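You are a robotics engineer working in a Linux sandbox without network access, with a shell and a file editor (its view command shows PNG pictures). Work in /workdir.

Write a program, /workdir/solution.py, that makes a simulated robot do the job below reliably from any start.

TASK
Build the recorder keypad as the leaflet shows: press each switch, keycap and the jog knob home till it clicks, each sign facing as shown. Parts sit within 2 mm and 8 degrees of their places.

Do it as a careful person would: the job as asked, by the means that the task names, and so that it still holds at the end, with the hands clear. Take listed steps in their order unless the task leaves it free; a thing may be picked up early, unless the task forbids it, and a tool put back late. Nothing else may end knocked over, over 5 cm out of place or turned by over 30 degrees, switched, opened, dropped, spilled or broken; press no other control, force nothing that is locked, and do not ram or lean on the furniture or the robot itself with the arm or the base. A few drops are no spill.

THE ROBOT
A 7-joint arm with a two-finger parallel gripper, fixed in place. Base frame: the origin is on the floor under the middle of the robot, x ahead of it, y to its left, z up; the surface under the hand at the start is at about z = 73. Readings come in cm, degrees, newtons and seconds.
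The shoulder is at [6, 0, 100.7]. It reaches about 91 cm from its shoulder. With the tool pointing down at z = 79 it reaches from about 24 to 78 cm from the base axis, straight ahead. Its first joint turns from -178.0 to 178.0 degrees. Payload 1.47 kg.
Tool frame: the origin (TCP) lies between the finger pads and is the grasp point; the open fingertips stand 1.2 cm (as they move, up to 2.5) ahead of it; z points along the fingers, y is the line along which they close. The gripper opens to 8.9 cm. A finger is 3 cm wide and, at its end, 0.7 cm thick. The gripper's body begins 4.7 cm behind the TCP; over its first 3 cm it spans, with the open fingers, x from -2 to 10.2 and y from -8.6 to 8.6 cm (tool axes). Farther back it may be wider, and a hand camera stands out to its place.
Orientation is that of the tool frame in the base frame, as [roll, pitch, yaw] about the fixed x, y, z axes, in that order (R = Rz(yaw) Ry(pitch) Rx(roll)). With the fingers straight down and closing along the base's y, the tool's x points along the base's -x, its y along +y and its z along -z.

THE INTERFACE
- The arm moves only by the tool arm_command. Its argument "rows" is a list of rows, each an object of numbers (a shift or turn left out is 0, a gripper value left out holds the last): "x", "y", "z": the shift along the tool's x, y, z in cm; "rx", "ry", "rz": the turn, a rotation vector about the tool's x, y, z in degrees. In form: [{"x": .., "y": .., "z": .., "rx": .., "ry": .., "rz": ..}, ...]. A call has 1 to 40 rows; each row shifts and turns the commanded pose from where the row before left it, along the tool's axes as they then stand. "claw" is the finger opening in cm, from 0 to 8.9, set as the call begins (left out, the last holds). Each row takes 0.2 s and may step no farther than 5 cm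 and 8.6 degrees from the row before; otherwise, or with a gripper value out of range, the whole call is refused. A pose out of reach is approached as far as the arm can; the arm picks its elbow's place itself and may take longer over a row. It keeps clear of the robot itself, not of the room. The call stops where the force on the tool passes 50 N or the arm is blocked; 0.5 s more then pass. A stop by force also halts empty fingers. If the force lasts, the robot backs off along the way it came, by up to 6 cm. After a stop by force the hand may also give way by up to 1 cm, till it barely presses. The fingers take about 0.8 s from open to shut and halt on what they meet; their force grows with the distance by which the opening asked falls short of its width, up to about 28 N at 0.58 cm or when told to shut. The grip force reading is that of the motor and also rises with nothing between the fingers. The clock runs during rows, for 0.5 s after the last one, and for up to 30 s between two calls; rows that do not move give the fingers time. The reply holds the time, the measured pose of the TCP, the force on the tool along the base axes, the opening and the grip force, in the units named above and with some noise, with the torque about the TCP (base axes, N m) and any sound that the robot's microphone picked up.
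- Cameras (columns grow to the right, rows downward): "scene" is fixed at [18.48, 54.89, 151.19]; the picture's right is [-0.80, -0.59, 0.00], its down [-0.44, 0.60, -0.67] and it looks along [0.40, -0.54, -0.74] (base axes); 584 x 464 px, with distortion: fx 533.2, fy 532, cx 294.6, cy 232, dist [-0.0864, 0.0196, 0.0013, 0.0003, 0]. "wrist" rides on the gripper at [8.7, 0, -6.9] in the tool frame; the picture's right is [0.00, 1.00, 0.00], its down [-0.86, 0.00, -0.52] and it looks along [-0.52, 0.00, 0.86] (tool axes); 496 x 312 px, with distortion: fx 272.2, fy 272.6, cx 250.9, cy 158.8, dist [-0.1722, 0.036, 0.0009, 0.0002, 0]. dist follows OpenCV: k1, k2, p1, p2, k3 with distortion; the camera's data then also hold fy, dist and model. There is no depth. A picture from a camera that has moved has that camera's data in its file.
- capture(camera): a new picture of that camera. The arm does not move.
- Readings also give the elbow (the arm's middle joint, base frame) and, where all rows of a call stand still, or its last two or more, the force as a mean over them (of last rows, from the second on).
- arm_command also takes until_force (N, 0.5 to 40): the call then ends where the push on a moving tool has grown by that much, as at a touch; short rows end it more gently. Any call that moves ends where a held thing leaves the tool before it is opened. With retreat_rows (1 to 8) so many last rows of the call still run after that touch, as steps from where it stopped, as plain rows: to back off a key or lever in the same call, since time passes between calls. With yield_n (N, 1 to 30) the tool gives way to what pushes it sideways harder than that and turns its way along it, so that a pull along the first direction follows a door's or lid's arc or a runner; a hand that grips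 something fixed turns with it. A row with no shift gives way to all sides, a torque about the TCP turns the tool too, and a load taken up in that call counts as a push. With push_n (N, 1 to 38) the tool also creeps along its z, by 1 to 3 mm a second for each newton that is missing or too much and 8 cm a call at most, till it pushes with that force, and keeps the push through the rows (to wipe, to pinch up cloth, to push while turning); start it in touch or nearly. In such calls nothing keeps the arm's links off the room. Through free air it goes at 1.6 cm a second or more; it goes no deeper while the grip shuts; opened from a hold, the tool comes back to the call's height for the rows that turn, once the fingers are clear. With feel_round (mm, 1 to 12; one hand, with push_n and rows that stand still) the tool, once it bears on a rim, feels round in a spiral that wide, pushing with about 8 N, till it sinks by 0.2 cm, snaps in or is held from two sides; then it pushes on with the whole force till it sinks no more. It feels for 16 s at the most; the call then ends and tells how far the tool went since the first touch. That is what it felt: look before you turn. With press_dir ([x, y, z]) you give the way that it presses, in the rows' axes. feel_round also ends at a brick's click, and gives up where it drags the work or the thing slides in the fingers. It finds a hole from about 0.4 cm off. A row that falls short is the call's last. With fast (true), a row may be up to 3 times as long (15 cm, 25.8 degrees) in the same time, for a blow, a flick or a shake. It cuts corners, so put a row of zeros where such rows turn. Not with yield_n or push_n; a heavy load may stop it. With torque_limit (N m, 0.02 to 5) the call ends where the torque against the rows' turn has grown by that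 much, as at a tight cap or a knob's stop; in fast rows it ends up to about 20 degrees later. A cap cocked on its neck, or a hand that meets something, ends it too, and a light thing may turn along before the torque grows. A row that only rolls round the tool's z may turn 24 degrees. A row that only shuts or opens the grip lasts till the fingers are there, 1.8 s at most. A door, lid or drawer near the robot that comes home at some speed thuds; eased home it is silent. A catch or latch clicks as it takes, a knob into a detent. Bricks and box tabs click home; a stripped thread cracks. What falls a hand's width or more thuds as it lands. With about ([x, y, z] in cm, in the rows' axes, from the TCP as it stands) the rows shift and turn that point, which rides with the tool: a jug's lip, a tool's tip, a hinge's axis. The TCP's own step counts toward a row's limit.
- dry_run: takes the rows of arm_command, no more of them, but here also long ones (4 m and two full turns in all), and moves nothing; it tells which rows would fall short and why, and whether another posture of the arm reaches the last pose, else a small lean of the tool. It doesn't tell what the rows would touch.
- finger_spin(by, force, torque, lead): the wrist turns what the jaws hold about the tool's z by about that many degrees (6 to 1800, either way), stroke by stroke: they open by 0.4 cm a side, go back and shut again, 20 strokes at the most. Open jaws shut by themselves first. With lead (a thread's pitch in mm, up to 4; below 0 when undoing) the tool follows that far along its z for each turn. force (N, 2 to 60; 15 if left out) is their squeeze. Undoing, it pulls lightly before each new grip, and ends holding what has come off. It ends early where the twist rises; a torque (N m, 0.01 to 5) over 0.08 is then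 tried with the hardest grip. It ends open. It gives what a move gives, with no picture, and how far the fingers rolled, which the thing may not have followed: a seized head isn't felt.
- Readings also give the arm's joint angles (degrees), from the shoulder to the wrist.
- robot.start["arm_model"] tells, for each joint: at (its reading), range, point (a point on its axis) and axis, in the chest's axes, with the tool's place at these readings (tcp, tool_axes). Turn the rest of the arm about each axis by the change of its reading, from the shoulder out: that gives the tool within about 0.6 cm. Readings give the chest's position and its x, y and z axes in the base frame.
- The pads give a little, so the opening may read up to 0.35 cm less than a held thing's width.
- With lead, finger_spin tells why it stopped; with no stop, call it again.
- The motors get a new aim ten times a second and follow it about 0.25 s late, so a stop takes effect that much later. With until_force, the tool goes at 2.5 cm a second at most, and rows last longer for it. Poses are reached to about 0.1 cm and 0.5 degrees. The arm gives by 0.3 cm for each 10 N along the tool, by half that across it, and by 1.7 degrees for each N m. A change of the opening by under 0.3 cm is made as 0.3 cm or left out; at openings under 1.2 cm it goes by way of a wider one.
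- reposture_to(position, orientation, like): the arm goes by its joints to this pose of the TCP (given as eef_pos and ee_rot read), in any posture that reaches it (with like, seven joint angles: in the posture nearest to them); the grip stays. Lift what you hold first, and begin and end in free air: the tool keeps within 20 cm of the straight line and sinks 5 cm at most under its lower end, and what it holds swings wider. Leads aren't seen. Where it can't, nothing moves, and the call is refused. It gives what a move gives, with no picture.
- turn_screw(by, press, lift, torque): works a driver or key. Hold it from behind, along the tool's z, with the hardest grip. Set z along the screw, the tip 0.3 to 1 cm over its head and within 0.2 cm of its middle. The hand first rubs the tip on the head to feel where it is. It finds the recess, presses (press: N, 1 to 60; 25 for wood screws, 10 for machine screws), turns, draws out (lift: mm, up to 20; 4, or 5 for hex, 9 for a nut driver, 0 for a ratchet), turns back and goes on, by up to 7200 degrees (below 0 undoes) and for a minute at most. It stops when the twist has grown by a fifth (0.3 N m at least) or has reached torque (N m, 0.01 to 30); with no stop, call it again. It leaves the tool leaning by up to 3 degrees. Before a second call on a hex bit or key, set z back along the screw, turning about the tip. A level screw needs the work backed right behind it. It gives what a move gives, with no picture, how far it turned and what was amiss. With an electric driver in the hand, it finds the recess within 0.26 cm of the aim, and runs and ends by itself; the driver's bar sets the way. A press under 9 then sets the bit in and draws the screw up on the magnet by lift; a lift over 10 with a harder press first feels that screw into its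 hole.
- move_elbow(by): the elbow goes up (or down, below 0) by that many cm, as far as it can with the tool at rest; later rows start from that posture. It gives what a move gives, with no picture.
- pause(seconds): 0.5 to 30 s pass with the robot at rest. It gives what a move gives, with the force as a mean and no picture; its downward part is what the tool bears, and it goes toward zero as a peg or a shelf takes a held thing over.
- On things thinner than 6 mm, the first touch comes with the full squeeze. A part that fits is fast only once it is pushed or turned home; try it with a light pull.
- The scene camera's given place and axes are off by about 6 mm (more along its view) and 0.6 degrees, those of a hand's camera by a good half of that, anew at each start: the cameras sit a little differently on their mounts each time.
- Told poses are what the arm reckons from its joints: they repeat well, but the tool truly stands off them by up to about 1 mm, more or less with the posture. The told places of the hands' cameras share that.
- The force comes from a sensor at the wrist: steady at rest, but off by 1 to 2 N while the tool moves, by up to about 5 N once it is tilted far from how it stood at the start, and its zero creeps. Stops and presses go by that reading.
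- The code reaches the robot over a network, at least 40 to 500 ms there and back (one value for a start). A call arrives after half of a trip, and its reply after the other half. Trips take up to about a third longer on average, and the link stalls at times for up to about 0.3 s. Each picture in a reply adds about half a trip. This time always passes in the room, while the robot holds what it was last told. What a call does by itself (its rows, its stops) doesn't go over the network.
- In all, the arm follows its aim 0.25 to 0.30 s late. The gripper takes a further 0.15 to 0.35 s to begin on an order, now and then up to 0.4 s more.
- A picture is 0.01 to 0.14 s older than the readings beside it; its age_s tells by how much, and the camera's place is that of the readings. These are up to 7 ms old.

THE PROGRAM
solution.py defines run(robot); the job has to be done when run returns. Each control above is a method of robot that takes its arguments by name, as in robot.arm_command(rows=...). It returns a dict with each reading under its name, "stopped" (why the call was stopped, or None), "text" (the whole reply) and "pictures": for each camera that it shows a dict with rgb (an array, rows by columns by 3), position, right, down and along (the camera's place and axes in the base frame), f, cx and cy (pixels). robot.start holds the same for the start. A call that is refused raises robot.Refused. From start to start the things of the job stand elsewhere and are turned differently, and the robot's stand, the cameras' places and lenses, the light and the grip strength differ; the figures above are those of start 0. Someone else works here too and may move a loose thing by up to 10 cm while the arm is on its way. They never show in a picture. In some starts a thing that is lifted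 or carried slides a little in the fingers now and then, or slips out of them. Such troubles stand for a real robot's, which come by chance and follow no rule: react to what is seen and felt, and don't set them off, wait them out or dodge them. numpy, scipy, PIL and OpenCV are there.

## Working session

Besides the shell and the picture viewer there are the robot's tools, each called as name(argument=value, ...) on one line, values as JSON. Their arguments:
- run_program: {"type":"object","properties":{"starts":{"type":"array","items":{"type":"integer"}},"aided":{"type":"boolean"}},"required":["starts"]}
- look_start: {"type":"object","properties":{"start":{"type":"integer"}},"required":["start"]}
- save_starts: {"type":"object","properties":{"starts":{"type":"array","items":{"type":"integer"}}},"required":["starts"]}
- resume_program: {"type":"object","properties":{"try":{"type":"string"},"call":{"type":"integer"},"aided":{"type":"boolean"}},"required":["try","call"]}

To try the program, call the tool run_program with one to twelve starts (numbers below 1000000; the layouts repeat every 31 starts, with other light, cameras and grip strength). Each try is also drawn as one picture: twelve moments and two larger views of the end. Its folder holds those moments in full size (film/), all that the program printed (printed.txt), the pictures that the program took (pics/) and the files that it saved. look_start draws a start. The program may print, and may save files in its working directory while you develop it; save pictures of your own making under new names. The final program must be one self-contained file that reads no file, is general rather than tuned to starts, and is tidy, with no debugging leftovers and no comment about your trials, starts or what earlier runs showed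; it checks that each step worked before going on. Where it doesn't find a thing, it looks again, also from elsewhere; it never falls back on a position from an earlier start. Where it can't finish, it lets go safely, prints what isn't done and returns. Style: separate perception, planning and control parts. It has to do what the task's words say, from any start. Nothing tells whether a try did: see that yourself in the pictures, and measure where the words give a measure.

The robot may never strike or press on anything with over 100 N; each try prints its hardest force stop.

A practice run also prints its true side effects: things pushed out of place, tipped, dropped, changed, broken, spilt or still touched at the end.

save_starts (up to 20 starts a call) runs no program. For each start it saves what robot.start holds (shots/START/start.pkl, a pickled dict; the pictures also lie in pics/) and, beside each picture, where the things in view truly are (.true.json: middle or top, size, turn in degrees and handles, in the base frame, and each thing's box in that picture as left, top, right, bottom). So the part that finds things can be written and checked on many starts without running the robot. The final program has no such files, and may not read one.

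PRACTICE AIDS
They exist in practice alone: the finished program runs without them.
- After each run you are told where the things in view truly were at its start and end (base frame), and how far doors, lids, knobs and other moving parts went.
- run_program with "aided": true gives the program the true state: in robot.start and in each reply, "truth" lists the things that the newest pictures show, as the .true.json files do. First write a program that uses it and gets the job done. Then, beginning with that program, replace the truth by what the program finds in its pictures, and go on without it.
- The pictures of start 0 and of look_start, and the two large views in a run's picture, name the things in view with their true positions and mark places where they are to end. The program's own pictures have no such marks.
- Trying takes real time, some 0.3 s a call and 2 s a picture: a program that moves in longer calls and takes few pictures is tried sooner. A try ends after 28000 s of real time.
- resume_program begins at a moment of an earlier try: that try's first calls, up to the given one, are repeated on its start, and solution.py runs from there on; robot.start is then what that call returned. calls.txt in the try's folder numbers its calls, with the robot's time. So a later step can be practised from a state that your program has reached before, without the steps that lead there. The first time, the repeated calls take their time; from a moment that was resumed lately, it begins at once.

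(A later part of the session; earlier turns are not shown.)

run_program(starts=[105,112,111])

```text
start 105: the program ran to its end; ended at 970 s after 650 calls; force stops 0; side effects: none; picture: runs/033_start105/film.png
truly, at the start (base frame, cm): keypad case middle [59.0, -17.7, 75.4], turned -90.0 degrees; key switch middle [74.7, -14.4, 74.0], turned -50.0 degrees; key switch middle [68.6, 1.5, 74.8], turned -153.0 degrees; key switch middle [74.5, -0.2, 74.0], turned 8.0 degrees; key switch middle [73.8, -17.6, 73.8], turned 92.0 degrees; key switch middle [70.9, -2.4, 74.8], turned 114.0 degrees; key switch middle [63.3, -31.3, 74.8], turned 134.0 degrees; white keycap middle [74.3, -31.3, 73.5], turned -10.0 degrees; blue keycap middle [46.8, 1.6, 73.9], turned -106.0 degrees; black keycap middle [63.2, 7.5, 74.3], turned -165.0 degrees; green keycap middle [48.4, -53.9, 73.5], turned 13.0 degrees; yellow keycap middle [66.7, -2.4, 74.3], turned -153.0 degrees; red keycap middle [59.2, -44.9, 74.3], turned -16.0 degrees; jog knob middle [48.6, 7.6, 74.5], turned -164.0 degrees; blue work board middle [60.0, -17.7, 73.4], turned -90.0 degrees
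truly, at the end (base frame, cm): keypad case middle [59.1, -17.7, 75.4], turned -90.0 degrees; key switch middle [59.6, -21.1, 76.2], turned 90.0 degrees; white keycap middle [59.7, -9.1, 77.4], turned -90.0 degrees; blue keycap middle [59.7, -11.5, 77.4], turned -90.0 degrees; black keycap middle [59.7, -13.9, 77.4], turned 180.0 degrees; green keycap middle [59.7, -16.3, 77.4], turned -91.0 degrees; yellow keycap middle [59.7, -18.7, 77.4], turned 90.0 degrees; red keycap middle [59.6, -21.1, 77.4], turned 0.0 degrees; jog knob middle [59.2, -25.3, 76.8], turned 140.0 degrees; blue work board middle [60.0, -17.7, 73.4], turned -90.0 degrees; switch holder middle [68.5, -17.7, 74.4], turned -90.0 degrees; keypad leaflet middle [87.5, -17.7, 86.3], turned -90.0 degrees; blue patch plug middle [81.6, -43.9, 73.6], turned 180.0 degrees; blue patch plug middle [85.8, -43.9, 73.6], turned 180.0 degrees; green patch plug middle [73.2, 8.3, 73.6], turned 180.0 degrees; blue patch lead middle [83.6, -53.9, 73.3]
switch 3: it is not where it was seen; looking again
green keycap: it slipped out of the fingers; looking again
The keypad is built: all 13 parts clicked home.

start 112: the program ran to its end; ended at 963 s after 533 calls; force stops 0; side effects: none; picture: runs/033_start112/film.png
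truly, at the start (base frame, cm): keypad case middle [59.0, 2.3, 75.4], turned -90.0 degrees; key switch middle [71.4, 17.7, 74.8], turned 116.0 degrees; key switch middle [61.6, -11.6, 74.8], turned -141.0 degrees; key switch middle [63.2, -19.0, 74.8], turned 12.0 degrees; key switch middle [75.4, 3.4, 74.0], turned 140.0 degrees; key switch middle [67.9, -11.4, 74.8], turned 167.0 degrees; key switch middle [74.6, 8.2, 74.0], turned 32.0 degrees; white keycap middle [74.3, -11.7, 73.5], turned 143.0 degrees; blue keycap middle [46.8, 27.7, 73.9], turned 113.0 degrees; black keycap middle [46.6, 23.4, 73.9], turned 100.0 degrees; green keycap middle [49.4, -36.0, 73.5], turned 62.0 degrees; yellow keycap middle [63.2, 22.7, 74.3], turned -152.0 degrees; red keycap middle [59.6, -20.0, 74.3], turned 175.0 degrees; jog knob middle [54.5, 26.8, 74.5], turned 180.0 degrees; blue work board middle [60.0, 2.3, 73.4], turned -90.0 degrees; switch holder middle [68.5, 2.3, 74.4], turned -90.0 degrees
truly, at the end (base frame, cm): keypad case middle [59.1, 2.3, 75.4], turned -90.0 degrees; key switch middle [59.7, 6.1, 76.2], turned 90.0 degrees; key switch middle [59.7, -1.1, 76.2], turned 180.0 degrees; white keycap middle [59.7, 10.9, 77.4], turned -90.0 degrees; blue keycap middle [59.7, 8.5, 77.4], turned -89.0 degrees; black keycap middle [59.7, 6.1, 77.4], turned 0.0 degrees; green keycap middle [59.7, 3.7, 77.4], turned -90.0 degrees; yellow keycap middle [59.7, 1.3, 77.4], turned -90.0 degrees; red keycap middle [59.7, -1.1, 77.4], turned 180.0 degrees; jog knob middle [59.3, -5.3, 76.8], turned 76.0 degrees; blue work board middle [60.0, 2.3, 73.4], turned -90.0 degrees; switch holder middle [68.5, 2.3, 74.4], turned -90.0 degrees; orange patch plug middle [73.2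, -23.9, 73.6], turned 180.0 degrees; keypad leaflet middle [87.5, 2.3, 86.3], turned -90.0 degrees; orange patch plug middle [77.4, -23.9, 73.6], turned -180.0 degrees; blue patch plug middle [81.6, -23.9, 73.6], turned 180.0 degrees
switch 6: it is not in sight; looking again
The keypad is built: all 13 parts clicked home.

start 111: the program ran to its end; ended at 842 s after 531 calls; force stops 0; side effects: none; picture: runs/033_start111/film.png
truly, at the start (base frame, cm): keypad case middle [59.0, 2.3, 75.4], turned -90.0 degrees; key switch middle [62.9, 20.6, 74.8], turned -140.0 degrees; key switch middle [75.2, 15.6, 73.8], turned 4.0 degrees; key switch middle [71.2, -16.4, 74.8], turned -88.0 degrees; key switch middle [68.8, -11.7, 74.8], turned -73.0 degrees; key switch middle [64.2, -14.0, 74.8], turned 180.0 degrees; key switch middle [73.1, 10.0, 74.0], turned -95.0 degrees; white keycap middle [62.2, -18.8, 74.3], turned -87.0 degrees; blue keycap middle [54.4, 22.2, 74.3], turned -179.0 degrees; black keycap middle [47.6, 20.9, 74.2], turned -151.0 degrees; green keycap middle [49.4, -26.5, 74.3], turned 63.0 degrees; yellow keycap middle [74.4, -10.1, 73.5], turned -78.0 degrees; red keycap middle [45.0, -14.8, 73.5], turned -79.0 degrees; jog knob middle [49.8, 28.1, 74.5], turned 101.0 degrees; blue work board middle [60.0, 2.3, 73.4], turned -90.0 degrees; switch holder middle [68.5, 2.3, 74.4], turned -90.0 degrees
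truly, at the end (base frame, cm): keypad case middle [59.1, 2.3, 75.4], turned -90.0 degrees; key switch middle [59.7, -1.1, 76.2], turned 180.0 degrees; key switch middle [59.7, 6.1, 76.2], turned 0.0 degrees; key switch middle [59.7, 3.7, 76.2], turned -90.0 degrees; key switch middle [59.7, 10.9, 76.2], turned -90.0 degrees; key switch middle [59.7, 8.5, 76.2], turned -90.0 degrees; white keycap middle [59.7, 10.9, 77.4], turned -90.0 degrees; blue keycap middle [59.7, 8.5, 77.4], turned -90.0 degrees; black keycap middle [59.7, 6.1, 77.4], turned 90.0 degrees; green keycap middle [59.7, 3.7, 77.4], turned -90.0 degrees; yellow keycap middle [59.7, 1.3, 77.4], turned -90.0 degrees; red keycap middle [59.7, -1.1, 77.4], turned -90.0 degrees; jog knob middle [59.3, -5.3, 76.8], turned 10.0 degrees; blue work board middle [60.0, 2.3, 73.4], turned -90.0 degrees; switch holder middle [68.5, 2.3, 74.4], turned -90.0 degrees; orange patch plug middle [73.2, -23.9, 73.6], turned 180.0 degrees
switch 1: the fingers did not get a proper hold; looking again
The keypad is built: all 13 parts clicked home.
```

View /workdir/runs/033_start105/film.png

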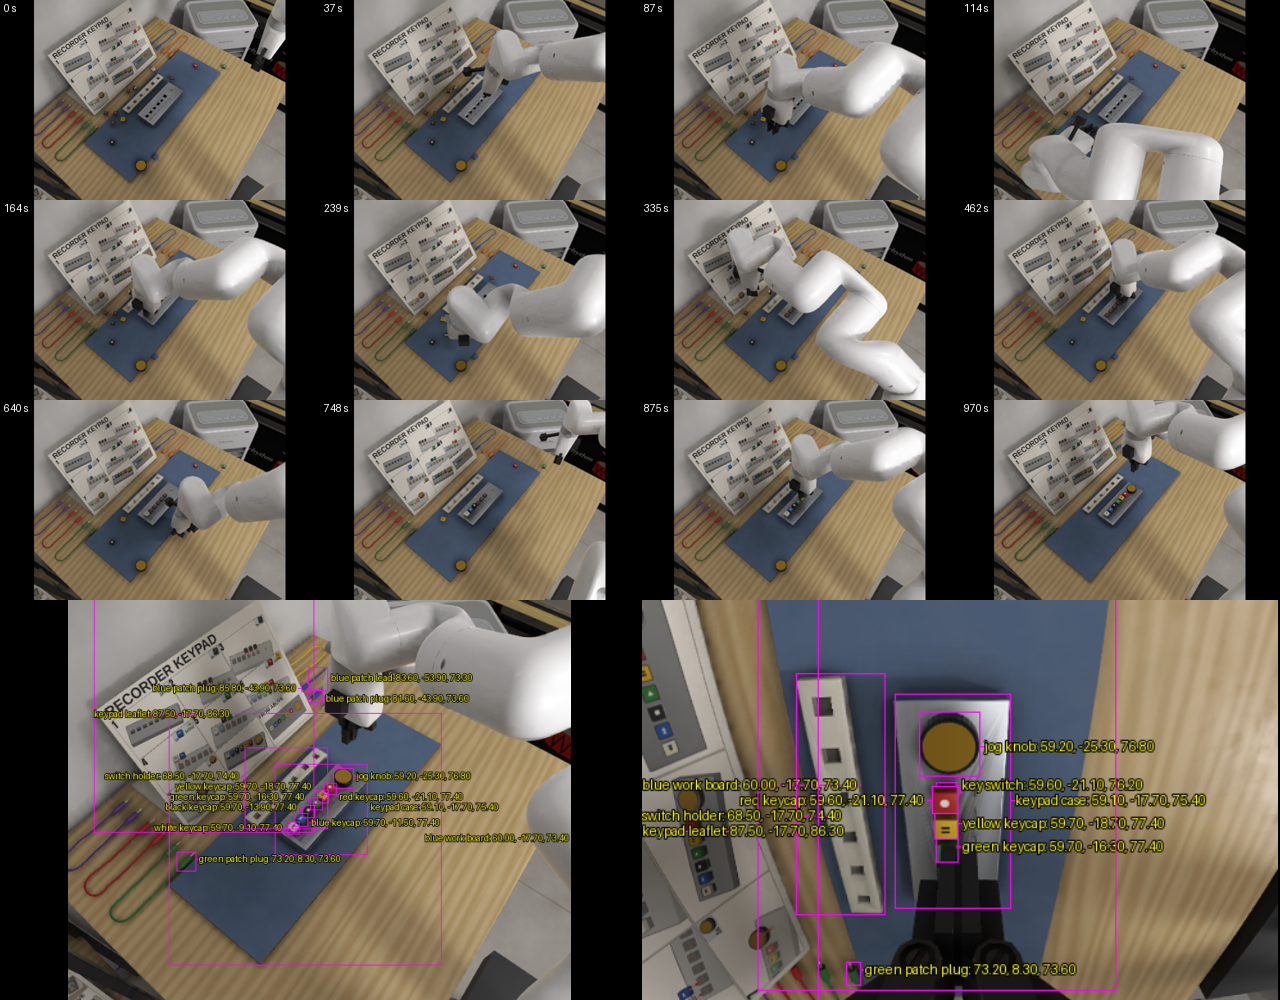

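```bash
cd /workdir; ls runs/033_start105 runs/033_start105/film
```

```text
runs/033_start105:
calls.txt
film
film.png
pics
printed.txt
solution.py

runs/033_start105/film:
00_0s.png
01_37s.png
02_87s.png
03_114s.png
04_164s.png
05_239s.png
06_335s.png
07_462s.png
08_640s.png
09_748s.png
10_875s.png
11_970s.png
```

run_program(starts=[116,121,119,117])

```text
start 116: the program ran to its end; ended at 950 s after 585 calls; force stops 0; side effects: none; picture: runs/034_start116/film.png
truly, at the start (base frame, cm): keypad case middle [59.0, 7.3, 75.4], turned -90.0 degrees; key switch middle [75.9, 21.7, 73.9], turned 108.0 degrees; key switch middle [74.4, 11.8, 74.0], turned 114.0 degrees; key switch middle [75.1, -4.0, 74.0], turned -170.0 degrees; key switch middle [71.6, 16.5, 74.8], turned -74.0 degrees; key switch middle [74.1, 27.0, 74.0], turned -131.0 degrees; key switch middle [65.6, -2.3, 74.8], turned -173.0 degrees; white keycap middle [62.0, -7.4, 74.3], turned -169.0 degrees; blue keycap middle [44.9, 28.0, 73.5], turned -67.0 degrees; black keycap middle [62.0, 30.8, 74.3], turned -82.0 degrees; green keycap middle [51.9, -21.5, 74.3], turned 37.0 degrees; yellow keycap middle [70.1, 26.1, 74.3], turned -84.0 degrees; red keycap middle [44.2, -10.5, 73.5], turned -141.0 degrees; jog knob middle [56.3, 31.9, 74.5], turned -76.0 degrees; blue work board middle [60.0, 7.3, 73.4], turned -90.0 degrees; switch holder middle [68.5, 7.3, 74.4], turned -90.0 degrees
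truly, at the end (base frame, cm): keypad case middle [59.1, 7.3, 75.4], turned -90.0 degrees; key switch middle [59.7, 3.9, 76.2], turned 90.0 degrees; key switch middle [59.7, 15.9, 76.2], turned 90.0 degrees; white keycap middle [59.7, 15.9, 77.4], turned -90.0 degrees; blue keycap middle [59.7, 13.5, 77.4], turned -90.0 degrees; black keycap middle [59.7, 11.1, 77.4], turned -90.0 degrees; green keycap middle [59.7, 8.7, 77.4], turned -89.0 degrees; yellow keycap middle [59.7, 6.3, 77.4], turned -90.0 degrees; red keycap middle [59.7, 3.9, 77.4], turned -90.0 degrees; jog knob middle [59.3, -0.3, 76.8], turned 171.0 degrees; blue work board middle [60.0, 7.3, 73.4], turned -90.0 degrees; switch holder middle [68.5, 7.3, 74.4], turned -90.0 degrees; orange patch plug middle [73.2, -18.9, 73.6], turned 180.0 degrees; keypad leaflet middle [87.5, 7.3, 86.3], turned -90.0 degrees; orange patch plug middle [77.4, -18.9, 73.6], turned 180.0 degrees; blue patch plug middle [81.6, -18.9, 73.6], turned 180.0 degrees
switch 6: it slipped out of the fingers; looking again
black keycap: it slipped out of the fingers; looking again
red keycap: it slipped out of the fingers; looking again
The keypad is built: all 13 parts clicked home.

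start 121: the program ran to its end; ended at 1121 s after 595 calls; force stops 0; side effects: none; picture: runs/034_start121/film.png
truly, at the start (base frame, cm): keypad case middle [59.0, 12.3, 75.4], turned -90.0 degrees; key switch middle [71.1, 28.2, 74.8], turned 132.0 degrees; key switch middle [74.9, 29.8, 74.0], turned -88.0 degrees; key switch middle [74.3, 11.7, 73.8], turned 84.0 degrees; key switch middle [74.1, 22.8, 73.8], turned 77.0 degrees; key switch middle [75.0, -7.1, 73.8], turned -92.0 degrees; key switch middle [71.7, 2.6, 74.8], turned 133.0 degrees; white keycap middle [68.1, -8.4, 74.3], turned 125.0 degrees; blue keycap middle [49.3, 38.5, 74.3], turned -117.0 degrees; black keycap middle [54.2, 35.3, 74.3], turned -35.0 degrees; green keycap middle [48.6, -20.3, 74.1], turned 158.0 degrees; yellow keycap middle [62.5, 31.9, 74.3], turned 156.0 degrees; red keycap middle [58.4, -14.0, 74.3], turned 85.0 degrees; jog knob middle [44.4, 30.2, 73.7], turned 104.0 degrees; blue work board middle [60.0, 12.3, 73.4], turned -90.0 degrees; switch holder middle [68.5, 12.3, 74.4], turned -90.0 degrees
truly, at the end (base frame, cm): keypad case middle [59.1, 12.3, 75.4], turned -90.0 degrees; key switch middle [59.7, 20.9, 76.2], turned -90.0 degrees; white keycap middle [59.7, 20.9, 77.4], turned -90.0 degrees; blue keycap middle [59.7, 18.5, 77.4], turned -90.0 degrees; black keycap middle [59.7, 16.1, 77.4], turned 0.0 degrees; green keycap middle [59.7, 13.7, 77.4], turned -90.0 degrees; yellow keycap middle [59.7, 11.3, 77.4], turned 90.0 degrees; red keycap middle [59.7, 8.9, 77.4], turned -180.0 degrees; jog knob middle [59.3, 4.7, 76.8], turned 109.0 degrees; blue work board middle [60.0, 12.3, 73.4], turned -90.0 degrees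; switch holder middle [68.5, 12.3, 74.4], turned -90.0 degrees; orange patch plug middle [73.2, -13.9, 73.6], turned 180.0 degrees; keypad leaflet middle [87.5, 12.3, 86.3], turned -90.0 degrees; orange patch plug middle [77.4, -13.9, 73.6], turned 180.0 degrees; blue patch plug middle [81.6, -13.9, 73.6], turned 180.0 degrees; blue patch plug middle [85.8, -13.9, 73.6], turned 180.0 degrees
truly, parts that move: cooler swing button slides from 0 (shut) to 1 (open) mm: -0 at the start, -0 to -0 on the way, -0 at the end
The keypad is built: all 13 parts clicked home.

start 119: the program ran to its end; ended at 791 s after 511 calls; force stops 0; side effects: none; picture: runs/034_start119/film.png
truly, at the start (base frame, cm): keypad case middle [59.0, 12.3, 75.4], turned -90.0 degrees; key switch middle [74.7, 16.6, 74.0], turned -45.0 degrees; key switch middle [66.8, -6.7, 74.8], turned 77.0 degrees; key switch middle [66.4, 30.2, 74.8], turned -13.0 degrees; key switch middle [76.7, 23.3, 73.8], turned -133.0 degrees; key switch middle [61.5, -1.0, 74.8], turned -34.0 degrees; key switch middle [73.2, 2.1, 74.0], turned 41.0 degrees; white keycap middle [75.6, 10.0, 73.5], turned -132.0 degrees; blue keycap middle [50.1, 0.9, 74.3], turned 89.0 degrees; black keycap middle [51.1, 30.8, 74.3], turned -13.0 degrees; green keycap middle [54.6, -18.3, 74.3], turned 159.0 degrees; yellow keycap middle [74.4, 30.7, 73.5], turned 141.0 degrees; red keycap middle [63.6, -18.2, 74.3], turned -130.0 degrees; jog knob middle [44.1, 32.6, 73.7], turned 33.0 degrees
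truly, at the end (base frame, cm): keypad case middle [59.1, 12.3, 75.4], turned -90.0 degrees; key switch middle [59.7, 18.5, 76.2], turned -90.0 degrees; key switch middle [59.7, 16.1, 76.2], turned 180.0 degrees; key switch middle [59.7, 13.7, 76.2], turned 0.0 degrees; key switch middle [59.7, 20.9, 76.2], turned 90.0 degrees; white keycap middle [59.7, 20.9, 77.4], turned -90.0 degrees; blue keycap middle [59.7, 18.5, 77.4], turned -90.0 degrees; black keycap middle [59.7, 16.1, 77.4], turned 0.0 degrees; green keycap middle [59.7, 13.7, 77.4], turned -90.0 degrees; yellow keycap middle [59.7, 11.3, 77.4], turned -90.0 degrees; red keycap middle [59.7, 8.9, 77.4], turned -90.0 degrees; jog knob middle [59.3, 4.7, 76.8], turned 38.0 degrees; blue work board middle [60.0, 12.3, 73.4], turned -90.0 degrees; switch holder middle [68.5, 12.3, 74.4], turned -90.0 degrees; orange patch plug middle [73.2, -13.9, 73.6], turned 180.0 degrees; keypad leaflet middle [88.1, 12.2, 86.3], turned -90.0 degrees
The keypad is built: all 13 parts clicked home.

start 117: the program ran to its end; ended at 2675 s after 1892 calls; force stops 0; side effects: none; picture: runs/034_start117/film.png
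truly, at the start (base frame, cm): keypad case middle [64.0, 2.3, 75.4], turned -90.0 degrees; key switch middle [75.1, 21.4, 74.8], turned 71.0 degrees; key switch middle [66.6, -12.3, 74.8], turned 165.0 degrees; key switch middle [73.7, -11.1, 74.8], turned -108.0 degrees; key switch middle [71.6, 18.9, 74.8], turned 105.0 degrees; key switch middle [65.7, 22.9, 74.8], turned 133.0 degrees; key switch middle [78.5, 9.8, 74.0], turned 142.0 degrees; white keycap middle [81.0, -5.7, 73.5], turned 135.0 degrees; blue keycap middle [53.5, 26.2, 74.3], turned 163.0 degrees; black keycap middle [61.3, 20.9, 74.3], turned -69.0 degrees; green keycap middle [54.8, -22.3, 74.3], turned 107.0 degrees; yellow keycap middle [80.7, -1.6, 73.5], turned 118.0 degrees; red keycap middle [61.8, -18.2, 74.3], turned 71.0 degrees; jog knob middle [59.5, 26.8, 74.5], turned 180.0 degrees; blue work board middle [65.0, 2.3, 73.4], turned -90.0 degrees
truly, at the end (base frame, cm): keypad case middle [64.2, 2.3, 75.4], turned -90.0 degrees; key switch middle [64.8, 6.1, 76.2], turned 90.0 degrees; key switch middle [64.8, 1.3, 76.2], turned 180.0 degrees; key switch middle [64.7, -1.1, 76.2], turned -90.0 degrees; key switch middle [64.8, 3.7, 76.2], turned 180.0 degrees; key switch middle [64.8, 8.5, 76.2], turned 180.0 degrees; key switch middle [64.8, 10.9, 76.2], turned -90.0 degrees; white keycap middle [48.1, 0.1, 73.5], turned 136.0 degrees; blue keycap middle [53.5, 26.2, 74.3], turned 163.0 degrees; black keycap middle [61.3, 20.9, 74.3], turned -69.0 degrees; green keycap middle [54.8, -22.3, 74.3], turned 107.0 degrees; yellow keycap middle [80.7, -1.6, 73.5], turned 118.0 degrees; red keycap middle [61.8, -18.2, 74.3], turned 71.0 degrees; jog knob middle [59.5, 26.8,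 74.5], turned 180.0 degrees; blue work board middle [65.1, 2.3, 73.4], turned -90.0 degrees; switch holder middle [73.5, 2.3, 74.4], turned -90.0 degrees
switch 3: it slipped out of the fingers; looking again
switch 3: it slipped out of the fingers; looking again
switch 5: it slipped out of the fingers; looking again
switch 5: it slipped out of the fingers; looking again
white keycap: it slipped out of the fingers; looking again
white keycap: it does not go into its seat; looking again
white keycap: it does not go into its seat; looking again
white keycap: it does not go into its seat; looking again
white keycap: it has slid in the fingers; looking again
white keycap: it does not go into its seat; looking again
white keycap: it does not go into its seat; looking again
white keycap: it does not go into its seat; looking again
white keycap: it does not go into its seat; looking again
white keycap: it does not go into its seat; looking again
white keycap: it does not go into its seat; looking again
white keycap: it does not go into its seat; looking again
white keycap: it does not go into its seat; looking again
Not done: white keycap, blue keycap, black keycap, green keycap, yellow keycap, red keycap, jog knob
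```

```bash
cd /workdir; ls runs/034_start117 | head; ls runs/034_start117/pics | wc -l; ls runs/034_start117/pics | tail -5; head -c 1500 runs/034_start117/calls.txt; grep -n "push_n" runs/034_start117/calls.txt | cut -c1-200 | head -40
```

```text
calls.txt
film
film.png
pics
printed.txt
solution.py
504
920_wrist.png
922_wrist.json
922_wrist.png
929_wrist.json
929_wrist.png
1 0.8 s arm_command
2 2.8 s reposture_to
3 4.4 s arm_command
4 4.5 s capture
5 7.5 s arm_command
6 7.6 s capture
7 11.2 s arm_command
8 11.2 s capture
9 12.5 s arm_command
10 13.9 s reposture_to
11 15.5 s arm_command
12 15.6 s capture
13 18.0 s arm_command
14 18.1 s capture
15 19.7 s arm_command
16 19.8 s capture
17 21.4 s arm_command
18 21.5 s capture
19 23.2 s arm_command
20 23.2 s capture
21 24.9 s arm_command
22 24.9 s capture
23 26.6 s arm_command
24 26.7 s capture
25 31.1 s arm_command
26 31.2 s capture
27 33.6 s arm_command
28 33.7 s capture
29 36.2 s arm_command
30 36.2 s capture
31 39.4 s arm_command
32 39.5 s capture
33 42.1 s arm_command
34 42.2 s capture
35 43.4 s arm_command
36 44.9 s reposture_to
37 46.5 s arm_command
38 46.6 s capture
39 58.4 s arm_command
40 58.5 s capture
41 60.9 s arm_command
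42 61.0 s capture
43 64.7 s arm_command
44 64.8 s capture
45 66.8 s arm_command
46 68.8 s arm_command
47 70.2 s arm_command
48 72.0 s arm_command
49 74.6 s arm_command
50 78.0 s arm_command
51 80.5 s arm_command
52 81.7 s arm_command
53 83.1 s arm_command
54 84.5 s arm_command
55 84.6 s capture
56 86.0 s arm_command
57 86.1 s capture
58 91.2 s arm_command
59 91.2 s capture
60 92.9 s arm_command
61 94.9 s arm_command
62 96.3 s arm_command
63 97.9 s arm_command
64 100.7 s arm_command
65 100.8 s capture
66 102.5 s arm_command
67 104.7 s arm_command
68 106.5 s arm_command
69 107.5 s arm_command
70 108.5 s arm_command
71 109.5 s arm_command
72 110.5 s arm_command
73 113.2 s 
```

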